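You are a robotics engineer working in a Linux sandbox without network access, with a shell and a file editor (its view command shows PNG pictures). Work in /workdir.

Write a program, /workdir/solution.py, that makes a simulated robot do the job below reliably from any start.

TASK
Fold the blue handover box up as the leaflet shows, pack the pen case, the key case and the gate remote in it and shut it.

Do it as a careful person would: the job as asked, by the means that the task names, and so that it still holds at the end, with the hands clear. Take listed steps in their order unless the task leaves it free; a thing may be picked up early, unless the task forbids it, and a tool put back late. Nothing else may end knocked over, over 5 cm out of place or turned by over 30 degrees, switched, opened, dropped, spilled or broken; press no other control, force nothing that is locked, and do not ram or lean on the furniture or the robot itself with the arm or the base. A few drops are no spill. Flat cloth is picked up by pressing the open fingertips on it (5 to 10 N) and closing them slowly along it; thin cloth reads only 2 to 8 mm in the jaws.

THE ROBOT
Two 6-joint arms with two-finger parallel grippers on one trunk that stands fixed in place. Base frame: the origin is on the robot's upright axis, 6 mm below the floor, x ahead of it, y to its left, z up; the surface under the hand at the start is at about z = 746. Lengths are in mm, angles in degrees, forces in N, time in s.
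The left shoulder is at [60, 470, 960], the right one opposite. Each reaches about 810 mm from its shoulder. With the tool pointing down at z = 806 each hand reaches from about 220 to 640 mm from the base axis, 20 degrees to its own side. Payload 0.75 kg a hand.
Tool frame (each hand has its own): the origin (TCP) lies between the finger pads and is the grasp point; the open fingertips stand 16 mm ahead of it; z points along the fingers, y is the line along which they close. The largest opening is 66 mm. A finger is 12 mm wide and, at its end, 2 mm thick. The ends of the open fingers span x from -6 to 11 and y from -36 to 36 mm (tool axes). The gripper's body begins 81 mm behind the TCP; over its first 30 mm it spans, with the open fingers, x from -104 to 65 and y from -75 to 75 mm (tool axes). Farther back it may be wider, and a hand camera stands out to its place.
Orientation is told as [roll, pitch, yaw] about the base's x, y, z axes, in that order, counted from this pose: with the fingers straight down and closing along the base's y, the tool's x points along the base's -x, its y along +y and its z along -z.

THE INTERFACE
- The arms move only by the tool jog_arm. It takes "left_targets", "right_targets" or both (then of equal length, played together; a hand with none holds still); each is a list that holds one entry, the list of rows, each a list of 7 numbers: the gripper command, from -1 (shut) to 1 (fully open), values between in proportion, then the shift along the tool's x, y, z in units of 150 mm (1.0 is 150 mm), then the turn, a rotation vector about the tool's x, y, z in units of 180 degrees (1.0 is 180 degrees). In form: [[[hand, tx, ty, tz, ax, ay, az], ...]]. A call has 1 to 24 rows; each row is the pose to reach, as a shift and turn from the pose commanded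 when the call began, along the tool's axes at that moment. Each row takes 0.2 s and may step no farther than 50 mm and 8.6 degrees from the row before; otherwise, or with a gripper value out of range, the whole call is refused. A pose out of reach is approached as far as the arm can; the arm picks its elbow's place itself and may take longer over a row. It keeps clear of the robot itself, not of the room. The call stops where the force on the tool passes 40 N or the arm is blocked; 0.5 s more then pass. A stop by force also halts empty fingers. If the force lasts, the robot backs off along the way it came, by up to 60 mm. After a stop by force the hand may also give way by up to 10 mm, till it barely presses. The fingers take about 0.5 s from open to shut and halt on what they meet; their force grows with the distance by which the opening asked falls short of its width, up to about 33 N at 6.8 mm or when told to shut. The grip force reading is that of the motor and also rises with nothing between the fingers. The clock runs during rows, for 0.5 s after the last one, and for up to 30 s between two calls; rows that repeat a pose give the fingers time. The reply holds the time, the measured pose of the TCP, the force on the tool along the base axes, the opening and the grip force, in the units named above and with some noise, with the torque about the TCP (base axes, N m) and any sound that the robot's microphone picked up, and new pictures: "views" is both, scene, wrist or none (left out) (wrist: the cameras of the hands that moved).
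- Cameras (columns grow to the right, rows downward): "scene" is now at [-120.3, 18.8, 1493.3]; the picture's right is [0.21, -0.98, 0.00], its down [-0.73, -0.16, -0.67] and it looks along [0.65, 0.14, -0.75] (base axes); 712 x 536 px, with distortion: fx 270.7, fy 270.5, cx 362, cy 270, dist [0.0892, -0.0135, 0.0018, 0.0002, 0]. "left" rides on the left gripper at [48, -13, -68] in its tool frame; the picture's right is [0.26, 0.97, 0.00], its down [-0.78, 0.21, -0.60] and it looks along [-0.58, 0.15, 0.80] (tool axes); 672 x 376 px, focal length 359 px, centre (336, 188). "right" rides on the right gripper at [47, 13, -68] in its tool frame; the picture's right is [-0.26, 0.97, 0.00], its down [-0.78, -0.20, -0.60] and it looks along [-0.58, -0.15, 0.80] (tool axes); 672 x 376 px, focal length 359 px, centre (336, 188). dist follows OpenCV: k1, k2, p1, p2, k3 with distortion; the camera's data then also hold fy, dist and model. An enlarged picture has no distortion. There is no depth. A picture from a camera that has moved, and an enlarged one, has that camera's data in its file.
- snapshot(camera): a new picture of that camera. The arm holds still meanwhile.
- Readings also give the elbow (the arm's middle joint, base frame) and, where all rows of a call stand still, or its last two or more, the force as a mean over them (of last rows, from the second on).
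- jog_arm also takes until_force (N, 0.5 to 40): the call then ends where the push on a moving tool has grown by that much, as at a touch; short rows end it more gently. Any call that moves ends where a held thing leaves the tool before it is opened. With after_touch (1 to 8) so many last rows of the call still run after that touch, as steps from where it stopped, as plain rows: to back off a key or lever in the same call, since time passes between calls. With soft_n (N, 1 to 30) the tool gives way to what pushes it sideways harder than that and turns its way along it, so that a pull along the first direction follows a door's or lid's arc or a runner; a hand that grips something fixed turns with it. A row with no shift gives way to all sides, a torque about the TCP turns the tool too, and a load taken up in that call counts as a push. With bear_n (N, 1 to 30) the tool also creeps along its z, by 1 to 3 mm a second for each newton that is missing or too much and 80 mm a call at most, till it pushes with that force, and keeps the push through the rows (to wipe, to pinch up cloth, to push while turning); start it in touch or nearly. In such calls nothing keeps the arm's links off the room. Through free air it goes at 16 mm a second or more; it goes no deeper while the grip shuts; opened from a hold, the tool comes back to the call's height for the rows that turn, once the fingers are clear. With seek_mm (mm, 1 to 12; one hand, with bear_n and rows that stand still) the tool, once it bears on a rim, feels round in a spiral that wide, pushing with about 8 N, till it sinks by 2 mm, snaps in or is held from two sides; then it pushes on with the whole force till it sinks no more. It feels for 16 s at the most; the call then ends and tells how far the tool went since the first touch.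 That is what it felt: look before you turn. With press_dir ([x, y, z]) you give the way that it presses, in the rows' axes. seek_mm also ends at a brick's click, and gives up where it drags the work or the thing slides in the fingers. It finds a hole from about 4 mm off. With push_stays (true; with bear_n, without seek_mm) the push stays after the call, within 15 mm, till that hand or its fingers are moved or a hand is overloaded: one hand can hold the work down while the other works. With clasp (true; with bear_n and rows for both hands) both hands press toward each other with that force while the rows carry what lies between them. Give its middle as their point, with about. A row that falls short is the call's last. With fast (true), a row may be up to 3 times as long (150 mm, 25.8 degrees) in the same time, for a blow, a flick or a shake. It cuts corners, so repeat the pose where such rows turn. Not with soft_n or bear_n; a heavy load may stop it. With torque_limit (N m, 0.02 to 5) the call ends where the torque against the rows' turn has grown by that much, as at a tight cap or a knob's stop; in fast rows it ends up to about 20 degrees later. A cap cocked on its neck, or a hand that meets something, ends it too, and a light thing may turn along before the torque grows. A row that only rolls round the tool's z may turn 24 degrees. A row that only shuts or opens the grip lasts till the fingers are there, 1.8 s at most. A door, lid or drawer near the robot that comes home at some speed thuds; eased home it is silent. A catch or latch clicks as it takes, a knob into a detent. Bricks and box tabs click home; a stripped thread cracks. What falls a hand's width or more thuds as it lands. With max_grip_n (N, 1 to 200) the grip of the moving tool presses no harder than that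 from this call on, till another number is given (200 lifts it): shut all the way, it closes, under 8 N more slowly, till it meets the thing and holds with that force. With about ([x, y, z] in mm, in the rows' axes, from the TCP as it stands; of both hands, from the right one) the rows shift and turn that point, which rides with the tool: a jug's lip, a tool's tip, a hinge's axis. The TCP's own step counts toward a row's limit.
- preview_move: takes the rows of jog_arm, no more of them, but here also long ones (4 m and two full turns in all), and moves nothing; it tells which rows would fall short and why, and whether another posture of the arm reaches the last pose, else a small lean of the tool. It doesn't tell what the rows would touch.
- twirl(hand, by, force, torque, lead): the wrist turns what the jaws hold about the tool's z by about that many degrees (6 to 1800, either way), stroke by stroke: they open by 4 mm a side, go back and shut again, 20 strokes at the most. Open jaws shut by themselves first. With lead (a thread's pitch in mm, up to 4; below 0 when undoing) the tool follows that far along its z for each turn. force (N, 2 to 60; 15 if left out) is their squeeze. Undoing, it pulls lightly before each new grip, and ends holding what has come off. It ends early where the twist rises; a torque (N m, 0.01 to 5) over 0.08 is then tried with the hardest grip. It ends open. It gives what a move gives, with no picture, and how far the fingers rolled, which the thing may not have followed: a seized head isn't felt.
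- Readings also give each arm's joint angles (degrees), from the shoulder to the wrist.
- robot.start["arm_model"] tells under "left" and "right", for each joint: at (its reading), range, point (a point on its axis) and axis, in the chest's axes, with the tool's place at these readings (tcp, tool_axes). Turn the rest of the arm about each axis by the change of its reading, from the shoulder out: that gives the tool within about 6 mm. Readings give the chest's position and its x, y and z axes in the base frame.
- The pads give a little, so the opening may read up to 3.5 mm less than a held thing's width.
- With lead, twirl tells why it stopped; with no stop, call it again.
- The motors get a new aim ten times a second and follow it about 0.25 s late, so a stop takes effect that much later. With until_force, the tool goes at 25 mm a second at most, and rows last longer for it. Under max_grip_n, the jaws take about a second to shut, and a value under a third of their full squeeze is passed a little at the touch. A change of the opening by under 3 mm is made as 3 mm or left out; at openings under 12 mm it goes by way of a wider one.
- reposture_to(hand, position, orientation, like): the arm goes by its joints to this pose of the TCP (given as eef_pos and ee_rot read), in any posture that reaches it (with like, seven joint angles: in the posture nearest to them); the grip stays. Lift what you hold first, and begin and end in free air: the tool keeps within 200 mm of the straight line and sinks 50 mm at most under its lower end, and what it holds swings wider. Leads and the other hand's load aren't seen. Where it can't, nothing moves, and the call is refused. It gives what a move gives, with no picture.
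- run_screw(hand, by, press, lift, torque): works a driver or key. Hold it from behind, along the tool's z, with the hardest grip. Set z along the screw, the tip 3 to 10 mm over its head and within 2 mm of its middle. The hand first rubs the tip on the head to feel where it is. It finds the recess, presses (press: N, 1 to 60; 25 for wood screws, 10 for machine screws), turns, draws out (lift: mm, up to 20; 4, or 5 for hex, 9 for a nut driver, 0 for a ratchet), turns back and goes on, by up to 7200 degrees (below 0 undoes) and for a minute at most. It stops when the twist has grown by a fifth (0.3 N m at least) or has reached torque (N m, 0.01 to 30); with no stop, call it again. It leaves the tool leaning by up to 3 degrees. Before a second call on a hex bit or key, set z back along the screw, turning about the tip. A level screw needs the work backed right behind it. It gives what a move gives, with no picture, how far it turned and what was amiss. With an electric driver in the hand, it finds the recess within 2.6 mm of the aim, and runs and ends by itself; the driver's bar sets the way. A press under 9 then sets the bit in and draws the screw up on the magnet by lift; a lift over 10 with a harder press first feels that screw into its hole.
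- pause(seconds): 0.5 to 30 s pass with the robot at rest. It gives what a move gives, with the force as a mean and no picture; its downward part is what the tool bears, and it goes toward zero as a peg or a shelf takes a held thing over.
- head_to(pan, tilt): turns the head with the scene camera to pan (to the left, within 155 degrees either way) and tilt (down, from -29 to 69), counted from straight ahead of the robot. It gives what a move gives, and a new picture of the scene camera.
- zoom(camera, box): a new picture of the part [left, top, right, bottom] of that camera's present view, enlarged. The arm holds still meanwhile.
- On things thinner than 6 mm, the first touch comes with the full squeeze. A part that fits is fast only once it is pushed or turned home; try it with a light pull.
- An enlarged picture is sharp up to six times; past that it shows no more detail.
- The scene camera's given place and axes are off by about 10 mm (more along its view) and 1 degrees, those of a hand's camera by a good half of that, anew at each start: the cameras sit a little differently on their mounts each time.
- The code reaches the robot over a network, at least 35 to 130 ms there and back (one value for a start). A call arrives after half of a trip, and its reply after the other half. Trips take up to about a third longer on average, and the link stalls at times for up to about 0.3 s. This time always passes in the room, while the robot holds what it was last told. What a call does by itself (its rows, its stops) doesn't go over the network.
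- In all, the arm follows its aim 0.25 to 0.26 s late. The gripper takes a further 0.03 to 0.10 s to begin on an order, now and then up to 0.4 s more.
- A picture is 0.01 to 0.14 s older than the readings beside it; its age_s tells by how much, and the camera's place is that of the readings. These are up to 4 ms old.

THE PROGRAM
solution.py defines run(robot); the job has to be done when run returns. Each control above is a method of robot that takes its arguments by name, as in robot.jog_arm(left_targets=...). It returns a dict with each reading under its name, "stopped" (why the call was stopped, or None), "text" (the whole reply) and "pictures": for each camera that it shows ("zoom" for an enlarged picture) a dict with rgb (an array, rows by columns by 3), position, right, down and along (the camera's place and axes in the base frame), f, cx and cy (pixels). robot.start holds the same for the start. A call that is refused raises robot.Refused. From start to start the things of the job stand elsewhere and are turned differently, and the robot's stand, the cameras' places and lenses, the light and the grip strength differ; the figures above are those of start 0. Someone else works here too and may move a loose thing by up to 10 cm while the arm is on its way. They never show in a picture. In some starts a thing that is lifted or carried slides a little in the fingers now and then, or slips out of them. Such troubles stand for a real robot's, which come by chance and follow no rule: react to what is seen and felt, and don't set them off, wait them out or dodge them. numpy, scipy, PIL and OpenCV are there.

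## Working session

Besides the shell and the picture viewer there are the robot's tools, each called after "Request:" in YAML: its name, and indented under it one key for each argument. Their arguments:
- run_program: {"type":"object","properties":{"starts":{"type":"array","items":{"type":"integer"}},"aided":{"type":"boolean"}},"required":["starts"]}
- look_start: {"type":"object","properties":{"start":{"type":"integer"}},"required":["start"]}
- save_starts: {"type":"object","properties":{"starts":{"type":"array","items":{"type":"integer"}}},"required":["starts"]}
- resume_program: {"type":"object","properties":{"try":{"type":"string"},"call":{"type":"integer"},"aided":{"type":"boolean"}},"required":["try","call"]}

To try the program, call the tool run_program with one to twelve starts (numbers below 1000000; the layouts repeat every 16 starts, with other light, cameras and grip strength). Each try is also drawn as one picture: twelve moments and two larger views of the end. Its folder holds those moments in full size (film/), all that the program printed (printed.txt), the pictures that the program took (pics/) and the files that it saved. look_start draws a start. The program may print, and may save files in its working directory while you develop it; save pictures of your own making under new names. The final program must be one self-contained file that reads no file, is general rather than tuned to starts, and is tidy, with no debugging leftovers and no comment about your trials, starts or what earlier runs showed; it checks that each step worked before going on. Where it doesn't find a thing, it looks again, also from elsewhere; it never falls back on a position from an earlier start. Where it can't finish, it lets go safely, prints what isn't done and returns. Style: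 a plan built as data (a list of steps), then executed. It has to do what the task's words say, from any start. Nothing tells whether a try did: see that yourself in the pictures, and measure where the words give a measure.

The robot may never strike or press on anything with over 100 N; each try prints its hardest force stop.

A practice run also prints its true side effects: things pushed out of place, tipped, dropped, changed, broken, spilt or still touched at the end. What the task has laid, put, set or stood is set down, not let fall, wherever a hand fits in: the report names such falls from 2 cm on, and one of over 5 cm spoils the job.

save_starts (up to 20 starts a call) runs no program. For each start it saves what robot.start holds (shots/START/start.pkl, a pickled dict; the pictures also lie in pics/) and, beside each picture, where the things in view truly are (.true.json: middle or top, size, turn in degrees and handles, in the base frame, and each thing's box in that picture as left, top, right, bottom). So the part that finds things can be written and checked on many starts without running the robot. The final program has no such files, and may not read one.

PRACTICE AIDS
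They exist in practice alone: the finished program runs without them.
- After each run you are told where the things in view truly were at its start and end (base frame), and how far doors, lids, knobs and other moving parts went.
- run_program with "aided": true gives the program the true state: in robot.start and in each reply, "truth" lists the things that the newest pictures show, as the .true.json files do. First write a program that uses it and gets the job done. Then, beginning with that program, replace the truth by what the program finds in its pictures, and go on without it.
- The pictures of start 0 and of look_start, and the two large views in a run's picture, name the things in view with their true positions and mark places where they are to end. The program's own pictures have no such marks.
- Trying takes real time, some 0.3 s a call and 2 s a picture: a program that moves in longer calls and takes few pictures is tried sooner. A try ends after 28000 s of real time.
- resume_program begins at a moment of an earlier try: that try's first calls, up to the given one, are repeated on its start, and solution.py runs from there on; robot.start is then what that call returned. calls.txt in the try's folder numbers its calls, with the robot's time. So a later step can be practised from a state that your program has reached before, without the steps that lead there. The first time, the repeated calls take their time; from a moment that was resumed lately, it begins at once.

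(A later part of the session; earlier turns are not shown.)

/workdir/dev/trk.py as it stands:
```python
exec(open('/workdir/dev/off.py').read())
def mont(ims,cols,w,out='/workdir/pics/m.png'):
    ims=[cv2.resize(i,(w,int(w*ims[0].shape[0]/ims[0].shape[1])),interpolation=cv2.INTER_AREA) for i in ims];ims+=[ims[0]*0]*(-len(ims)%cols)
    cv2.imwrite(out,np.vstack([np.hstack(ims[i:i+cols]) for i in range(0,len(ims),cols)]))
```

```bash
cd /workdir && for f in dev/dbg.py dev/mk.sh dev/show.sh dev/sim.py dev/off.py dev/exp_*.py; do echo "#### $f"; cat $f; done
```

```text
#### dev/dbg.py
import sys,pickle,time,glob
np.set_printoptions(suppress=True,linewidth=220,precision=1)
TN={'left side':('side',-1),'right side':('side',1),'left front ear':('front ear',-1),'right front ear':('front ear',1),'left back ear':('back ear',-1),'right back ear':('back ear',1),'front wall':'front','wall top':'top','inner wall':'inner','back wall':'back','lid':'lid','lid flap':'flap','left lid wing':('wing',-1),'right lid wing':('wing',1)}
SH={('side',-1):'L',('side',1):'R',('front ear',-1):'LF',('front ear',1):'RF',('back ear',-1):'LB',('back ear',1):'RB','front':'F','top':'T','inner':'I','back':'B','lid':'lid','flap':'flap',('wing',-1):'LW',('wing',1):'RW'}
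VERBOSE=0
class Spy:
    """Development wrapper: logs extra reply text, keeps the newest truth."""
    def __init__(s,robot):
        s._r=robot;s.start=robot.start;s.Refused=robot.Refused;s.n=0;s.folds={};s.seen={};s.box=None;s.clock=0;s.things={};s._truth(robot.start)
        sys.stdout=open('log.txt','w',buffering=1)
    def _truth(s,r):
        if r.get('truth'):
            s.seen={TN[t['name'][18:]]:t['now'] for t in r['truth'] if t['name'][18:] in TN};s.folds.update(s.seen)
            s.things.update({t['name']:t for t in r['truth']});s.box=s.things.get('blue handover box')
    def __getattr__(s,k):
        def f(**kw):
            r=getattr(s._r,k)(**kw);s.n+=1;s._truth(r);s.clock=r.get('clock',s.clock)
            if k in('jog_arm','reposture_to','pause'):
                for l in r['text'].split('\n'):
                    if not l.startswith(('left_','right_','chest','head','clock','left joints','right joints','stops so far')):print('  TXT',s.n,l[:260])
            return r
        return f
    def tr(s,all=False):
        if not s.box:return ''
        old=s.__dict__.setdefault('old',{});ks=[k for k in SH if k in s.folds and (all or abs(s.folds[k]-old.get(k,0))>.9)];old.update({k:s.folds[k] for k in ks})
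        return f"box{[int(v) for v in s.box['centre']]},{s.box['yaw']:.0f},t{s.box['tilt']} "+' '.join(f"{SH[k]}{'=' if k in s.seen else '~'}{s.folds[k]:.1f}" for k in ks)
def note(cell,tag,arm=None,finger=0,pic=None):
    r=cell.robot;arm=arm or cell.left;B=inverse(cell.box.T)
    if pic and 'w' in pic: draw(cell,cell.hand_view(arm),tag)
    if pic and 's' in pic: draw(cell,cell.close_up(apply(cell.box.T,[(x,y,z) for x in(-130,130) for y in ((-140,140) if 'l' not in pic else (-100,300)) for z in (0,70 if 'h' not in pic else 200)])),tag)
    if pic and 'o' in pic:
        o=cell.left if arm is cell.right else cell.right;v=View(r.start['pictures'].get(o.side) or dict(rgb=np.zeros((2,2,3)),f=359,cx=336,cy=188),o.tool@o.mount);c=v.project(arm.tip(-finger));k=70
        draw(cell,View(r.zoom(camera=o.side,box=[int(v) for v in np.clip([c[0]-k,c[1]-k*.6,c[0]+k,c[1]+k*.6],0,[672,376]*2)])['pictures']['zoom'],v.T),tag)
    print(f'[{r.n} {r.clock:.0f}s] {tag}','tip',apply(B,arm.tip(finger)),'F',B[:3,:3]@arm.force,'w',arm.opening,arm.reply[arm.side+'_finger_force'],r.tr())
def save(cell,tag):
    r=cell.robot;cell.robot=cell.left.robot=cell.right.robot=cell.left.partner=cell.right.partner=None
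    d={k:v for k,v in cell.__dict__.items() if k not in('left','right','box')}
    pickle.dump((d,cell.left.__dict__,cell.right.__dict__,cell.box.__dict__,r.n,r.folds),open(f'state_{tag}.pkl','wb'));cell.robot=cell.left.robot=cell.right.robot=r;cell.left.partner,cell.right.partner=cell.right,cell.left
    print(f'SAVED {tag} at call {r.n}')
def load(robot,path):
    d,l,r,b,n,f=pickle.load(open('/workdir/runs/'+path,'rb'));cell=Cell.__new__(Cell);cell.__dict__.update(d)
    cell.left=Arm.__new__(Arm);cell.right=Arm.__new__(Arm);cell.box=Box.__new__(Box)
    cell.left.__dict__.update(l);cell.right.__dict__.update(r);cell.box.__dict__.update(b)
    cell.robot=cell.left.robot=cell.right.robot=robot;robot.n=n;robot.folds={**f,**robot.folds};cell.left.partner,cell.right.partner=cell.right,cell.left
    if 'left_eef_pos' in robot.start:cell.left.hear(robot.start)
    for m in(cell.left,cell.right):
        if not hasattr(m,'lead'):m.lag=LAG_GUESS.copy();m.lag_cov=np.array([np.diag(d**2) for d in LAG_DOUBT]);m.trim,m.wrench=np.zeros((2,6));m.lead=m.angles(m.command)-m.aim
        if not hasattr(m,'astray'):m.astray=True;m.lag=LAG_GUESS.copy();m.lag_cov=np.array([np.diag(d**2) for d in LAG_DOUBT])
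    return cell
def resight(cell):
    v=cell.close_up(apply(cell.box.T,EDGE_POINT));v.T=inverse(cell.box.T)@cell.head_pose
    if fit_camera(v) is None: print('resight failed');return
    T=cell.head_pose@inverse(v.T);ray=T[:3,3]-cell.head_pose[:3,3];T[:3,3]+=ray*(cell.box.T[2,3]-T[2,3])/ray[2];cell.box.T=level(T)
def bye(cell):
    for a in(cell.left,cell.right):
        if a.target[2,3]<cell.table+250: a.move(shift(Z*60)@a.target,pace=20);cell.park(a)
    cell.robot.head_to(pan=120,tilt=0)

def draw(cell,view,tag,box=None):
    import os;os.makedirs('my',exist_ok=True);r=cell.robot;box=box or cell.box
    name=f"my/{r.n:03d}_{tag.replace(' ','_')}";pickle.dump((view.picture,view.T,box.T,box.folds,r.folds,r.box,[(a.tool,a.opening,a.joints()) for a in(cell.left,cell.right)]),open(name+'.pkl','wb'))
    im=np.ascontiguousarray(view.picture['rgb'][...,::-1])
    for T,o in zip(box.frames().values(),OUTLINES):
        for a,b in zip(o,np.roll(o,-1,0)):
            n=int(norm(b-a)/5)+2
            for p in view.project(apply(T,np.c_[np.linspace(a,b,n),np.full(n,1.5)])):
                if np.abs(p).max()<2000:cv2.circle(im,(int(p[0]*8),int(p[1]*8)),4,(0,255,255),-1,cv2.LINE_AA,3)
    cv2.imwrite(name+'.png',im)
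def servo_log(a,options):
    with open('servo.pkl','ab') as f:
        q=a.joints();P,A,T=a.links(q);F=a.force;M=np.array(a.reply[a.side+'_torque'])
        pickle.dump(dict(n=a.robot.n,side=a.side,cmd=a.angles(a.command),q=q,aim=a.aim,way=a.way,load=a.load(q),tau=np.cross(A,T[:3,3]-P)@F/1000+A@M,F=F,M=M,opt=options,stopped=a.reply['stopped']),f)
def experiment(f):
    def run(robot):
        robot=Spy(robot)
        try: f(robot)
        except Exception:
            import traceback;print(traceback.format_exc()[-700:])
        robot.head_to(pan=120,tilt=0)
    return run
def true_box(things,folds):
    """Box from truth (pivots and centre), in the true base frame."""
    b=things['blue handover box'];P=[(None,vec(0,0,0),b['centre'])]
    for t in things.values():
        k=TN.get(t['name'][18:])
        if k in('front','back','top','inner','lid','flap') or k and k[0]=='side':P.append((PANELS[k][0],vec(*PANELS[k][1],0),t['pivot']))
        if k:P.append((k,vec(*(OUTLINES[NAMES.index(k)].min(0)+OUTLINES[NAMES.index(k)].max(0))/2,0),t['centre']))
    mk=lambda x:Box(pose(spin(Z*x[3]),x[:3])).folded(folds)
    def f(x):
        F=mk(x).frames();return np.concatenate([apply(F[k or 'floor'],p)-q for k,p,q in P]+[[x[3]-b['yaw']]])
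    return mk(least_squares(f,[*b['centre'],b['yaw']],loss='soft_l1',f_scale=.5).x)
def sync(cell,show=True):
    r=cell.robot;r.things={};r.snapshot(camera='scene');fixB(r);tb=true_box(r.things,r.folds)
    if not hasattr(cell,'W'):cell.W=cell.box.T@inverse(tb.T)
    T=cell.W@tb.T;T[2,3]=cell.box.T[2,3];cell.box=Box(T,tb.folds)
    if show:print(f'[{r.n}] sync',r.tr())
def seeo(cell,arm,tag,finger=0):
    draw(cell,cell.hand_view(cell.left if arm is cell.right else cell.right),tag);note(cell,tag,arm,finger)
def fti(cell,tag,arm):
    f=cell.robot.folds;F,T,I=f['front'],f['top'],f['inner'];y=-79-51.5*cos(F)-6.7*cos(F+T)-52.4*cos(F+T+I);z=51.5*sin(F)+6.7*sin(F+T)+52.4*sin(F+T+I);B=inverse(cell.box.T)
    print(f'[{cell.robot.n}] {tag} F{F} T{T} I{I} tab {y:.1f} {z:.1f} S',f['side',-1],'E',f['front ear',-1],'tip',apply(B,arm.tip(0)),B[:3,:3]@arm.force,'w',arm.opening,arm.reply[arm.side+'_finger_force'],[k for k in arm.reply if 'sound' in k or 'hear' in k])
def fixB(r):
    t=r.things.get('blue handover box lid')
    if t and 'back' not in r.seen:
        c=spin(Z*-r.box['yaw'])@(np.array(t['centre'])-r.box['centre']);L=r.folds['lid']
        r.folds['back']=round(heading(vec(c[1]-79,c[2]))-heading(vec(51.5+74*cos(L),74*sin(L))),1)
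def paint(v,box):
    im=np.ascontiguousarray(v.picture['rgb'][...,::-1])
    e=Edges(v,box);m=e.misses(4)
    for p,k in zip(e.pixels[::2],m[::2]):cv2.circle(im,(int(p[0]*8),int(p[1]*8)),6,(0,255,0) if abs(k)<1.8 else (0,0,255),-1,cv2.LINE_AA,3)
    return im
def looked(cell,view,box,loose,seen):
    import os;os.makedirs('my',exist_ok=True);r=cell.robot;e=Edges(view,box);g=np.abs(e.misses(3))<1.8
    name=f"my/{r.n:04d}";pickle.dump((view.picture,view.T,view.hidden>0,cell.box.T,cell.box.folds,loose,dict(r.folds)),open(name+'.pkl','wb'));cv2.imwrite(name+'.png',paint(view,box))
    if loose is None and seen:return
    print(f'[{r.n} {r.clock:.0f}s] look','' if seen else 'FAILED',f'{g.sum()}/{len(g)}',box.T[:2,3].round(),round(heading(box.T[:,0])),' '.join(f"{SH[k]}={box.folds[k]:.1f}"+(f"({r.folds[k]:.1f})" if k in r.seen else '') for k in SH if k in (loose or ()) or k in r.seen and abs(r.folds[k]-box.folds[k])>5 or abs(box.folds[k]-cell.box.folds[k])>3))
#### dev/mk.sh
#!/bin/bash
# dev/mk.sh < experiment  : solution.py = src + dbg + experiment
cd /workdir; cat > dev/exp.py; cat src/*.py dev/dbg.py dev/exp.py > solution.py; python3 -m py_compile solution.py
#### dev/show.sh
#!/bin/bash
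# dev/show.sh [cols width sedrange] : log + montage of last run's pictures -> pics/m.png
cd /workdir; D=${D:-$(ls -d runs/* | tail -1)}; echo $D; cut -c1-230 $D/log.txt | tail -${N:-60}
[ -n "$1" ] && [ -d $D/my ] && python3 dev/mont.py pics/m.png $1 $2 $(ls $D/my/*.png | tail -$3)
true
#### dev/sim.py
# offline cell from runs/082 scene data
exec(open('/workdir/dev/trk.py').read())
def scene(n):
    d=pickle.load(open(sorted(glob.glob(f'/workdir/runs/*_start{n}/scene.pkl'))[-1],'rb'));c=Cell(fake(n));c.head_pose=d['T'];c.box=Box(d['box']);c.table=d['table'];c.d=d
    b=d['things']['blue handover box'];c.W=d['box']@inverse(pose(spin(Z*b['yaw']),b['centre']))
    for a in c.arms:a.base=d['box'][:3,3]-b['centre']
    c.park=lambda *a:0;c.close_up=lambda p:View(d['w'],d['T']);return c
#### dev/off.py
# offline helpers: exec(open('/workdir/dev/off.py').read())
import glob,pickle,json,types,sys,time
exec(''.join(open(f).read() for f in sorted(glob.glob('/workdir/src/*.py')))+open('/workdir/dev/dbg.py').read())
def fake(n):
    r=types.SimpleNamespace(start=pickle.load(open(f'/workdir/shots/{n}/start.pkl','rb')),n=0,folds={});return r
def truth(n):
    d={}
    for f in glob.glob(f'/workdir/shots/{n}/pics/*.true.json'):
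        j=json.load(open(f))
        for t in (j if isinstance(j,list) else j['things']):d[t['name']]=t
    return d
#### dev/exp_anchor.py
def pick(arm,frame,K,pitches,inners=(1,-1)):
  S=[Stance(frame,p,i) for p in pitches for i in inners]
  M=[min(arm.margin(s.pose(*k[:4])) for k in K) for s in S];print(np.array(M))
  return S[int(np.argmax(np.minimum(M,10)))]
def outer(xo,zo,r,w):return (xo+w*cos(r),zo-w*sin(r),r,w,0)
@experiment
def run(robot):
  cell=load(robot,'050_start0/state_l.pkl');a,b=cell.left,cell.right;robot.tr()
  spot=cell.box.at(10,35,1.5);move=vec(410,80,0)-cell.box.T[:3,3]*(1,1,0)
  R=cell.box.T[:3,:3]@spin(X*-30)@spin(Z*0)@TOOL_DOWN
  print(a.margin(tool_at(spot,R)),a.margin(tool_at(spot+move,R)))
  a.swing(tool_at(spot+Z*8,R),0,cell.table+100);a.settle(2)
  T=tool_at(spot,R)
  a.follow([Goal(T,0),Goal(T,0,-Z*10)],pace=2)
  a.follow([Goal(shift(move)@T,0,-Z*10+2*unit(move))],pace=10);a.settle(3)
  a.follow([Goal(a.target,0,-Z*26-5*cell.box.T[:3,1])]*4);sync(cell);note(cell,'anchor',a);save(cell,'g')
  arm=b
  def key(B,r,rho=40):
    P=vec(5,52)+rho*vec(cos(B),-sin(B))+1.5*vec(sin(B),cos(B));return (*P,r,(P[0]+1.5)/cos(r),0)
  K=[(-100,42,-35,6,0),(-60,48,-35,10,0),(-30,66,-35,30,0),(-1,76,-35,42,0),(17,72,-35,45,0),(32,58,-35,45,0),key(10,-24),key(35,-15),key(55,-8),key(75,-3),key(88,0)]
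  FF=[(2,-2),(4,-1),(5,0),(9,5),(3,12),(0,14),(0,14),(0,10),(0,6),(0,4)]
  st=pick(b,crease_frame(cell.box,'front',0),K,(0,-10,-20,-30))
  arm.swing(st.pose(*K[0][:4]),K[0][3],cell.table+100);arm.settle(1.5)
  for i,(k0,k1) in enumerate(zip(K,K[1:])):
    G=[Goal(g.T,g.opening,st.frame[:3,0]*FF[i][0]-Z*FF[i][1],st.inner) for g in st.path(k0,k1)]
    arm.follow(G);note(cell,f'k{np.round(k1[:4])}',arm,st.inner,'s' if i in(2,4,9) else None)
    if i==2:save(cell,'h')
  arm.jaws(0,4);note(cell,'clamp',arm,1);save(cell,'f')
  arm.reply=robot.pause(seconds=5)
  arm.jaws(25,4);note(cell,'open',arm,1);print(robot.tr(1))
#### dev/exp_back.py
def pick(arm,frame,K,pitches,inners=(1,-1)):
  S=[Stance(frame,p,i) for p in pitches for i in inners]
  M=[min(arm.margin(g.T) for g in s.path(*K)[::3]) for s in S];print(np.array(M))
  return S[int(np.argmax(np.minimum(M,8)))]
def outer(xo,zo,r,w):return (xo+w*cos(r),zo-w*sin(r),r,w,0)
@experiment
def run(robot):
  cell=load(robot,'068_start0/state_s.pkl');a,b=cell.left,cell.right;robot.tr();cell.park(a)
  K=[(7.5+10,62,0,28,0),(7.5+10,14,0,28,0)]
  sb=pick(b,crease_frame(cell.box,'front',-10),K,(-25,-35),(1,))
  b.swing(sb.pose(*K[0][:4]),28,cell.table+90);b.settle(2);b.follow(sb.path(*K));b.jaws(0,4,max_grip_n=200)
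  hold=inverse(cell.box.T)@b.target;low=pose(spin(Z*-3),(412,92,cell.box.T[2,3]))@hold
  b.follow([Goal(shift(Z*8)@b.target,0),Goal(shift(Z*8)@low,0),Goal(low,0)]);b.settle(2);sync(cell);save(cell,'t')
  def arc(F,r=222):return outer(-r*cos(F),max(6,r*sin(F)),-45,66)
  def on(F,r,roll,w,p=0):return (-r*cos(F)+w/2*sin(F),r*sin(F)+w/2*cos(F),roll,w,p)
  K=[outer(-256,6,-45,66),arc(0,225),arc(5),*[arc(F) for F in range(20,91,10)]]
  K2=[K[-1],arc(75),arc(60),on(48,220,-42,50),on(42,197,-48,24),on(42,197,-48,0),on(30,197,-35,0),on(15,196,-20,0),on(0,195,0,0,5),on(0,195,0,0,12),on(0,195,46,0,10)]
  sa=pick(a,crease_frame(cell.box,'back',0),K+K2,(0,10,-10,20,-20))
  a.swing(sa.pose(*K[0][:4]),66,cell.table+100);a.settle(2)
  b.move(shift(Z*20)@about(b.tip(),cell.box.T[:3,0],2)@low,pace=5,turn=1);note(cell,'lifted',b)
  a.follow(sa.path(*K[:3]));note(cell,'under',a,-sa.inner)
  b.follow([Goal(low,0,-Z*8)],pace=4,turn=1);note(cell,'lowered',b)
  for k in(2,5,8):
    a.follow(sa.path(*K[k:k+4])[::2]);note(cell,f'arc{k}',a,-sa.inner)
    if robot.folds['lid']>20:return
  save(cell,'u')
  for i,(k0,k1) in enumerate(zip(K2,K2[1:])):
    a.follow(sa.path(k0,k1),max_grip_n=200)
    if i>0:note(cell,f'k{np.round(k1[:4])}',a,sa.inner)
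  a.hold(12);note(cell,'held',a,sa.inner,'sl')
  a.follow(sa.path(K2[-1],(-195,0,0,5,3),(-195,0,-3,23,0),(-188,12,-3,27,0),(-175,110,-3,40,0)));sync(cell);save(cell,'v')
#### dev/exp_close.py
@experiment
def run(robot):
  cell=load(robot,'075_start0/state_w2.pkl');a,b=cell.left,cell.right;robot.tr()
  cell.park(a)
  K=[(7.5+10,62,0,28,0),(7.5+10,14,0,28,0)]
  sb=pick(b,crease_frame(cell.box,'front',-10),K,(-25,-35,-45),(1,))
  b.swing(sb.pose(*K[0][:4]),28,cell.table+90);b.settle(2);b.follow(sb.path(*K));b.jaws(0,4,max_grip_n=200)
  hold=inverse(cell.box.T)@b.target;low=pose(spin(Z*-3),(410,90,cell.box.T[2,3]))@hold
  b.follow([Goal(shift(Z*8)@b.target,0),Goal(shift(Z*8)@low,0),Goal(low,0)]);b.settle(2);sync(cell);save(cell,'x')
  def arc(F,r=180):return outer(-r*cos(F)-1.5*sin(F),max(6,r*sin(F)-1.5),-45,66)
  K=[outer(-232,6,-45,66),arc(0,183),arc(5),*[arc(F) for F in range(20,101,10)]]
  sa=pick(a,crease_frame(cell.box,'back',0),K,(0,10,-10,20,-20))
  a.swing(sa.pose(*K[0][:4]),66,cell.table+100);a.settle(2)
  b.move(shift(Z*16)@about(b.tip(),cell.box.T[:3,0],2)@low,pace=5,turn=1)
  a.follow(sa.path(*K[:3]))
  b.follow([Goal(low,0,-Z*8)],pace=4,turn=1)
  a.follow(sa.path(*K[2:])[::2]);a.hold(8);note(cell,'up',a,-sa.inner)
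  a.follow(sa.path(*K[:4:-1])[::2]);a.move(a.target@shift(-Z*70))
  b.follow([Goal(b.tool,0)]*2);b.jaws(28,3);b.move(b.target@shift(-Z*70));sync(cell);print(robot.tr(1));save(cell,'y')
  K=[(4,66,-38,0,0),(4,58,-38,0,0),(4,53,-38,0,0),(4,53,-38,0,14)]
  sb=pick(b,crease_frame(cell.box,'front',-10),K,(-15,-25,-35,-45),(1,))
  b.move(sb.pose(*K[0][:4]),0);b.settle(1);b.follow(sb.path(*K));note(cell,'stop',b)
  def arc(F,r=175):return (-r*cos(F),r*sin(F),-45,0,0)
  def lid(L,r=124,roll=-45,w=0,p=0):return (r*sin(L)-1.5*cos(L),50+r*cos(L)+1.5*sin(L),roll,w,p)
  a.move(sa.pose(*arc(28,240)[:4]),0)
  a.follow(sa.path(arc(28,240),*[arc(F) for F in range(28,90,10)],*[lid(L) for L in range(0,41,10)],lid(50,115,-35),lid(60,90,-22),lid(66,52,-15))[::2]);note(cell,'66',a,sa.inner,'sh')
  a.follow(sa.path(lid(66,52,-15),lid(66,52,-15,66),lid(68,52,-36,66)));a.settle(1.5);note(cell,'V',a,sa.inner,'sh');save(cell,'z')
  b.follow([Goal(b.tool,0,-Z*8),Goal(b.tool,0)]);b.follow(sb.path((4,54,-38,0,0),(0,58,-42,0,0),(-30,60,-45,0,0),(-30,80,-45,0,0)));b.settle(1.5);note(cell,'ready',b,0,'sh');save(cell,'z1')
  for x in(-30,-5,8):
    x1={-30:-5,-5:8,8:18}[x];b.follow([Goal(g.T,0,sb.frame[:3,0]*(0 if x<-9 else 5)) for g in sb.path((x,80,-45,0,0),(x1,80,-45,0,0))]);note(cell,f'push{x1}',b,0,'s')
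  save(cell,'z2')
#### dev/exp_couple.py
def pick(arm,frame,K,pitches,inners=(1,-1)):
  S=[Stance(frame,p,i) for p in pitches for i in inners]
  M=[min(arm.margin(s.pose(*k[:4])) for k in K) for s in S];print(np.array(M))
  return S[int(np.argmax(np.minimum(M,10)))]
@experiment
def run(robot):
  cell=load(robot,'051_start0/state_g.pkl');a,b=cell.left,cell.right;robot.tr()
  arm=b
  def key(B,r,rho=40):
    P=vec(4,53)+rho*vec(cos(B),-sin(B))+1.5*vec(sin(B),cos(B));return (*P,r,(P[0]+2.5)/cos(r),0)
  K0=[(-88,78,-45,45,0),(-62,50,-45,35,0),(-52,33,-45,18,0),(-57,14,-20,8,0),(-60,4,-12,5,0),(-52,26,-28,20,0),(-40,22,-35,14,0),(-40,18,-35,0,0),(-44,6,-18,0,0),(-45,1,-5,0,0)]
  K=[(-88,50,-35,10,0),(-35,67,-35,25,0),(0,67,-35,48,0),(21,68,-35,50,0),(37,67,-35,50,0),(42,52,-26,50,0),key(20,-20),key(35,-15),key(55,-8),key(75,-3),key(88,0)]
  FF=[(3,0),(4,1),(4,3),(4,4),(2,14),(0,18),(0,14),(0,10),(0,6),(0,4)]
  st=pick(b,crease_frame(cell.box,'front',-20),K0+K,(0,-10,-20,-30,-40))
  arm.swing(st.pose(*K0[0][:4]),K0[0][3],cell.table+100);arm.settle(1.5)
  for i,(k0,k1) in enumerate(zip(K0,K0[1:])):
    arm.follow(st.path(k0,k1),max_grip_n=14 if i<4 else 200)
    if i in(3,7):arm.reply=robot.pause(seconds=6)
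    note(cell,f'k{np.round(k1[:4])}',arm,st.inner)
  arm.follow(st.path(K0[-1],(-42,20,-25,22,0),(-60,80,-30,36,0),(-95,85,-35,10,0),K[0]),max_grip_n=200);note(cell,'off',arm,st.inner,'s');save(cell,'h')
  for i,(k0,k1) in enumerate(zip(K,K[1:])):
    G=[Goal(g.T,g.opening,st.frame[:3,0]*FF[i][0]-Z*FF[i][1],st.inner) for g in st.path(k0,k1)]
    ok=arm.follow(G);note(cell,f'k{np.round(k1[:4])}',arm,st.inner,'s' if i in(3,) else None)
    if not ok:return
  arm.jaws(0,4);note(cell,'clamp',arm,1);save(cell,'f')
  arm.reply=robot.pause(seconds=5)
  arm.jaws(25,4);note(cell,'open',arm,1);print(robot.tr(1))
#### dev/exp_front.py
def pick(arm,frame,K,pitches,inners=(1,-1)):
  S=[Stance(frame,p,i) for p in pitches for i in inners]
  M=[min(arm.margin(s.pose(*k[:4])) for k in K) for s in S];print(np.array(M))
  return S[int(np.argmax(np.minimum(M,10)))]
@experiment
def run(robot):
  cell=load(robot,'051_start0/state_g.pkl');a,b=cell.left,cell.right;robot.tr()
  arm=b
  K0=[(-88,78,-45,45,0),(-62,50,-45,35,0),(-52,33,-45,18,0),(-55,26,-38,0,0),(-58,8,-20,0,0),(-48,26,-30,20,0),(-42,22,-35,14,0),(-44,18,-35,0,0),(-47,6,-18,0,0),(-47,1,-5,0,0),(-47,1,3,0,0)]
  st=pick(b,crease_frame(cell.box,'front',-5),K0,(-20,-30,-38))
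  arm.swing(st.pose(*K0[0][:4]),K0[0][3],cell.table+100);arm.settle(1.5)
  for i,(k0,k1) in enumerate(zip(K0,K0[1:])):
    arm.follow(st.path(k0,k1),max_grip_n=200)
    if i in(3,9):arm.hold(1 if i==3 else 9)
    if i>2:note(cell,f'k{np.round(k1[:4])}',arm,st.inner)
  arm.follow(st.path(K0[-1],(-45,3,-15,8,0),(-42,20,-20,22,0),(-50,80,-25,36,0),(-95,85,-35,10,0)),max_grip_n=200);sync(cell);save(cell,'h')
  def key(B,r,rho=40):
    P=vec(4,53)+rho*vec(cos(B),-sin(B))+1.5*vec(sin(B),cos(B));return (*P,r,(P[0]+2.5)/cos(r),0)
  K=[(-90,46,-35,10,0),(-66,46,-35,20,0),(-50,56,-35,40,0),(-32,62,-38,55,0),(-6,63,-42,62,0),(13,63,-42,62,0),(13,63,-42,45,0),(37,68,-42,55,0),(42,52,-28,51,0),key(20,-20),key(35,-15),key(55,-8),key(75,-3),key(88,0)]
  FF=[(0,0),(3,0),(3,2),(4,3),(4,4),(4,3),(5,1),(2,12),(0,18),(0,14),(0,10),(0,6),(0,4)]
  S=[Stance(crease_frame(cell.box,'front',-20),p,i,(p-p0)/45) for p in(-15,-25,-35) for p0 in(10,0) for i in(1,-1)]
  M=[min(arm.margin(g.T) for g in s.path(*K)[::3]) for s in S];print(np.array(M));st=S[int(np.argmax(np.minimum(M,8)))]
  arm.swing(st.pose(*K[0][:4]),K[0][3],cell.table+100);arm.settle(1.5)
  for i,(k0,k1) in enumerate(zip(K,K[1:])):
    G=[Goal(g.T,g.opening,st.frame[:3,0]*FF[i][0]-Z*FF[i][1],st.inner) for g in st.path(k0,k1)]
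    ok=arm.follow(G);note(cell,f'k{np.round(k1[:4])}',arm,st.inner)
    if not ok:return
  arm.jaws(0,4);note(cell,'clamp',arm,1);save(cell,'f')
  arm.hold(3)
  arm.jaws(25,4);note(cell,'open',arm,1);print(robot.tr(1));save(cell,'o')
#### dev/exp_lift.py
def pick(arm,frame,K,pitches,inners=(1,-1)):
  S=[Stance(frame,p,i) for p in pitches for i in inners]
  M=[min(arm.margin(s.pose(*k[:4])) for k in K) for s in S];print(np.array(M))
  return S[int(np.argmax(np.minimum(M,12)))]
def outer(xo,zo,r,w):return (xo+w*cos(r),zo-w*sin(r),r,w,0)
@experiment
def run(robot):
  cell=load(robot,'042_start0/state_ears.pkl');a,b=cell.left,cell.right;sync(cell)
  name=('side',-1);S=cell.box.folds[name]
  def on(h,w):return (-h*cos(S)+w/2*sin(S),h*sin(S)+w/2*cos(S),S-90,w,0)
  st=pick(a,crease_frame(cell.box,name,-10),[on(75,36),on(22,36)],(-20,))
  a.swing(st.pose(*on(70,36)[:4]),36,cell.table+100);a.settle(2)
  a.follow(st.path(on(70,36),on(22,36)));a.jaws(0,4,max_grip_n=200);note(cell,'grip',a)
  hold=inverse(cell.box.T)@a.target;goal=pose(spin(Z*-4),(420,170,cell.box.T[2,3]))
  a.move(shift(Z*2)@goal@hold,pace=10);a.settle(2);sync(cell);note(cell,'carried',a);save(cell,'k')
  low=a.target
  def arc(F,r=85):return outer(-r*cos(F),max(6,r*sin(F)),-45,66)
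  K=[outer(-122,6,-45,66),arc(0,92),arc(12,88),arc(30),arc(50),arc(70)]
  sb=pick(b,crease_frame(cell.box,'front',-55),K,(0,10,-10,20))
  b.swing(sb.pose(*K[0][:4]),66,cell.table+100);b.settle(2)
  a.move(shift(Z*30)@low,pace=5);note(cell,'lifted',a,0,'s')
  b.follow(sb.path(*K[:2]));note(cell,'under',b,-sb.inner,'s')
  b.follow(sb.path(*K[1:3]))
  a.follow([Goal(low,0,-Z*8)],pace=4);note(cell,'lowered',a,0,'s')
  for k in(2,3,4):
    b.follow(sb.path(*K[k:k+2]));note(cell,f'arc{k}',b,-sb.inner)
  b.reply=robot.pause(seconds=7);note(cell,'held',a,0,'s')
  b.follow(sb.path(arc(70),arc(45),outer(-75,40,-45,66),outer(-120,45,-45,66),outer(-170,80,-45,66)));cell.park(b)
  a.follow([Goal(low,0)]*2);a.jaws(30,3);a.move(a.target@shift(-Z*60));sync(cell);note(cell,'free',a,0,'s');save(cell,'l')
#### dev/exp_roll.py
@experiment
def run(robot):
  cell=load(robot,'053_start0/state_h.pkl');a,b=cell.left,cell.right;robot.tr()
  a.reply=robot.start;a.recover();sync(cell)
  a.follow([Goal(a.target,0,-Z*26-4*cell.box.T[:3,1])]*4);note(cell,'anchor',a)
  arm=b
  def key(B,r,rho=40):
    P=vec(4,53)+rho*vec(cos(B),-sin(B))+1.5*vec(sin(B),cos(B));return (*P,r,(P[0]+2.5)/cos(r),0)
  K=[(-90,46,-35,10,0),(-66,46,-35,20,0),(-50,56,-35,40,0),(-32,62,-38,55,0),(-6,63,-42,62,0),(13,63,-42,62,0),(13,63,-42,45,0),(37,68,-42,55,0),(42,52,-28,51,0),key(20,-20),key(35,-15),key(55,-8),key(75,-3),key(88,0)]
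  FF=[(0,0),(3,0),(3,2),(4,3),(4,4),(4,3),(5,1),(2,12),(0,18),(0,14),(0,10),(0,6),(0,4)]
  S=[Stance(crease_frame(cell.box,'front',-20),p,i,(p-p0)/45) for p in(-15,-25,-35) for p0 in(10,0) for i in(1,-1)]
  M=[min(arm.margin(g.T) for g in s.path(*K)[::3]) for s in S];print(np.array(M));st=S[int(np.argmax(np.minimum(M,8)))]
  arm.swing(st.pose(*K[0][:4]),K[0][3],cell.table+100);arm.settle(1.5)
  for i,(k0,k1) in enumerate(zip(K,K[1:])):
    G=[Goal(g.T,g.opening,st.frame[:3,0]*FF[i][0]-Z*FF[i][1],st.inner) for g in st.path(k0,k1)]
    ok=arm.follow(G);note(cell,f'k{np.round(k1[:4])}',arm,st.inner)
    if not ok:return
  arm.jaws(0,4);note(cell,'clamp',arm,1);save(cell,'f')
  arm.reply=robot.pause(seconds=5)
  arm.jaws(25,4);note(cell,'open',arm,1);print(robot.tr(1));save(cell,'o')
#### dev/exp_tuck.py
@experiment
def run(robot):
  cell=load(robot,'078_start0/state_z.pkl');a,b=cell.left,cell.right;robot.tr();sync(cell)
  sa=Stance(crease_frame(cell.box,'back',0),0,-1);Fr=crease_frame(cell.box,'front',0)
  def lid(L,r=124,roll=-45,w=0,p=0):return (r*sin(L)-1.5*cos(L),50+r*cos(L)+1.5*sin(L),roll,w,p)
  b.move(b.target@shift(-Z*60));note(cell,'gone',a,sa.inner)
  a.move(sa.pose(*lid(66,52,-28,66)[:4]),66,pace=2,turn=1);a.settle(1.5);note(cell,'V',a,sa.inner,'sh')
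  Rs=[Fr[:3,:3]@spin(Y*r)@spin(X*p)@tool_axes(-Z,X)@spin(Z*y) for r in(-45,-50) for p in(0,-15,-30,15) for y in(0,30,-30,180)]
  M=[min(b.margin(tool_at(apply(Fr,(x,0,z)),R)) for x,z in((-35,80),(18,80),(14,56))) for R in Rs];print(np.array(M));R=Rs[int(np.argmax(np.minimum(M,8)))]
  P=lambda x,z:tool_at(apply(Fr,(x,0,z)),R)
  b.swing(P(-35,86),0,cell.table+110);b.settle(1.5);note(cell,'ready',b,0,'sh');save(cell,'z1')
  for x,z,f in((-10,86,2),(5,83,5),(18,80,7)):
    b.follow([Goal(P(x,z),0,Fr[:3,0]*f)]*2,pace=4);note(cell,f'push{x}',b,0,'s')
  save(cell,'z2')
  if robot.folds['flap']<97:return
  for L,z in((70,72),(74,64),(78,58)):
    b.follow([Goal(P(16,z),0,Fr[:3,0]*7)]*2,pace=4);a.move(sa.pose(*lid(L,52,-28+(L-66)*.8,66)[:4]),66,pace=2,turn=1);note(cell,f'down{L}',b,0,'s')
  b.follow([Goal(P(5,60),0),Goal(P(-30,70),0)],pace=4);note(cell,'free',a,sa.inner)
  a.follow(sa.path(lid(78,52,-18,66),lid(90,52,-8,66),lid(90,52,-8,66,20)));print(a.reply.get('heard',''));a.hold(8);note(cell,'held',a,sa.inner,'s');save(cell,'z3')
  a.move(shift(Z*100+Y*30)@a.target,pace=3);a.hold(3);note(cell,'off',a,sa.inner,'sh');a.hold(20);sync(cell);print(robot.tr(1))
#### dev/exp_wings.py
def pick(arm,frame,K,pitches,inners=(1,-1)):
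  S=[Stance(frame,p,i) for p in pitches for i in inners]
  M=[min(arm.margin(g.T) for g in s.path(*K)[::3]) for s in S];print(np.array(M))
  return S[int(np.argmax(np.minimum(M,8)))]
def outer(xo,zo,r,w):return (xo+w*cos(r),zo-w*sin(r),r,w,0)
@experiment
def run(robot):
  cell=load(robot,'080_start0/state_u.pkl');a,b=cell.left,cell.right;sync(cell)
  for s in(-1,1):
    name=('wing',s);Lf=cell.box.frames()['lid']
    def grip(th,i,back=0,lam=20):
      d=vec(s*cos(th),0,sin(th));m=vec(-s*sin(th),0,cos(th))
      return Lf@tool_at(vec(s*WING_X,240,0)+30*d,tool_axes(-Y*cos(lam)-d*sin(lam),m*i))@shift(-Z*back)
    M=[min(a.margin(grip(t,i)) for t in range(0,136,15)) for i in(1,-1)];print(M);i=(1,-1)[int(np.argmax(M))]
    a.swing(grip(0,i,60),36,cell.table+230);a.move(grip(0,i),36);a.settle(2);a.jaws(0,4,max_grip_n=200);note(cell,'grip',a,0,'shl')
    for t0 in(0,45,90):
      a.follow([Goal(grip(t,i),0) for t in range(t0+5,t0+46,5)],turn=5.5);note(cell,f'w{t0+45}',a)
    a.hold(8);note(cell,'held',a,0,'shl')
    a.follow([Goal(grip(t,i),0) for t in range(130,74,-5)],turn=5.5);a.jaws(26,3);a.move(grip(75,i,95),26);sync(cell);save(cell,f'v{s}')
    Lf=cell.box.frames()['lid']
    def sq(x,w,i,back=0,lam=15):
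      return Lf@tool_at(vec(s*(WING_X-x),240,w/2-1.5),tool_axes(-Y*cos(lam)-s*X*sin(lam),Z*i))@shift(-Z*back)
    M=[min(a.margin(sq(x,36,i)) for x in(-35,35)) for i in(1,-1)];print(M);i=(1,-1)[int(np.argmax(M))]
    a.swing(sq(-38,32,i,60),38,cell.table+230);a.move(sq(-38,32,i),38);a.settle(2)
    for x in(-10,10,36):a.move(sq(x,34,i),38,pace=4);note(cell,f'sq{x}',a)
    a.follow([Goal(sq(36,w,i),w) for w in(34,30,26,22,22)]);a.hold(8);note(cell,'squeezed',a,0,'shl')
    a.follow([Goal(sq(36,w,i),w+4) for w in(30,40,54,54)]);a.move(sq(20,54,i,95),58);sync(cell);save(cell,f'w{s}')
```

```bash
cd /workdir; ls runs | tail -60 | tr '\n' ' '
```

```text
034_start0 035_start0 036_start0 037_start0 038_start0 039_start0 040_start0 041_start0 042_start0 043_start0 044_start0 045_start0 046_start0 047_start0 048_start0 049_start0 050_start0 051_start0 052_start0 053_start0 054_start0 055_start0 056_start0 057_start0 058_start0 059_start0 060_start0 061_start0 062_start0 063_start0 064_start0 065_start0 066_start0 067_start0 068_start0 069_start0 070_start0 071_start0 072_start0 073_start0 074_start0 075_start0 076_start0 077_start0 078_start0 079_start0 080_start0 081_start0 082_start0 082_start1 082_start10 082_start11 082_start2 082_start3 082_start4 082_start5 082_start6 082_start7 082_start8 082_start9 
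```

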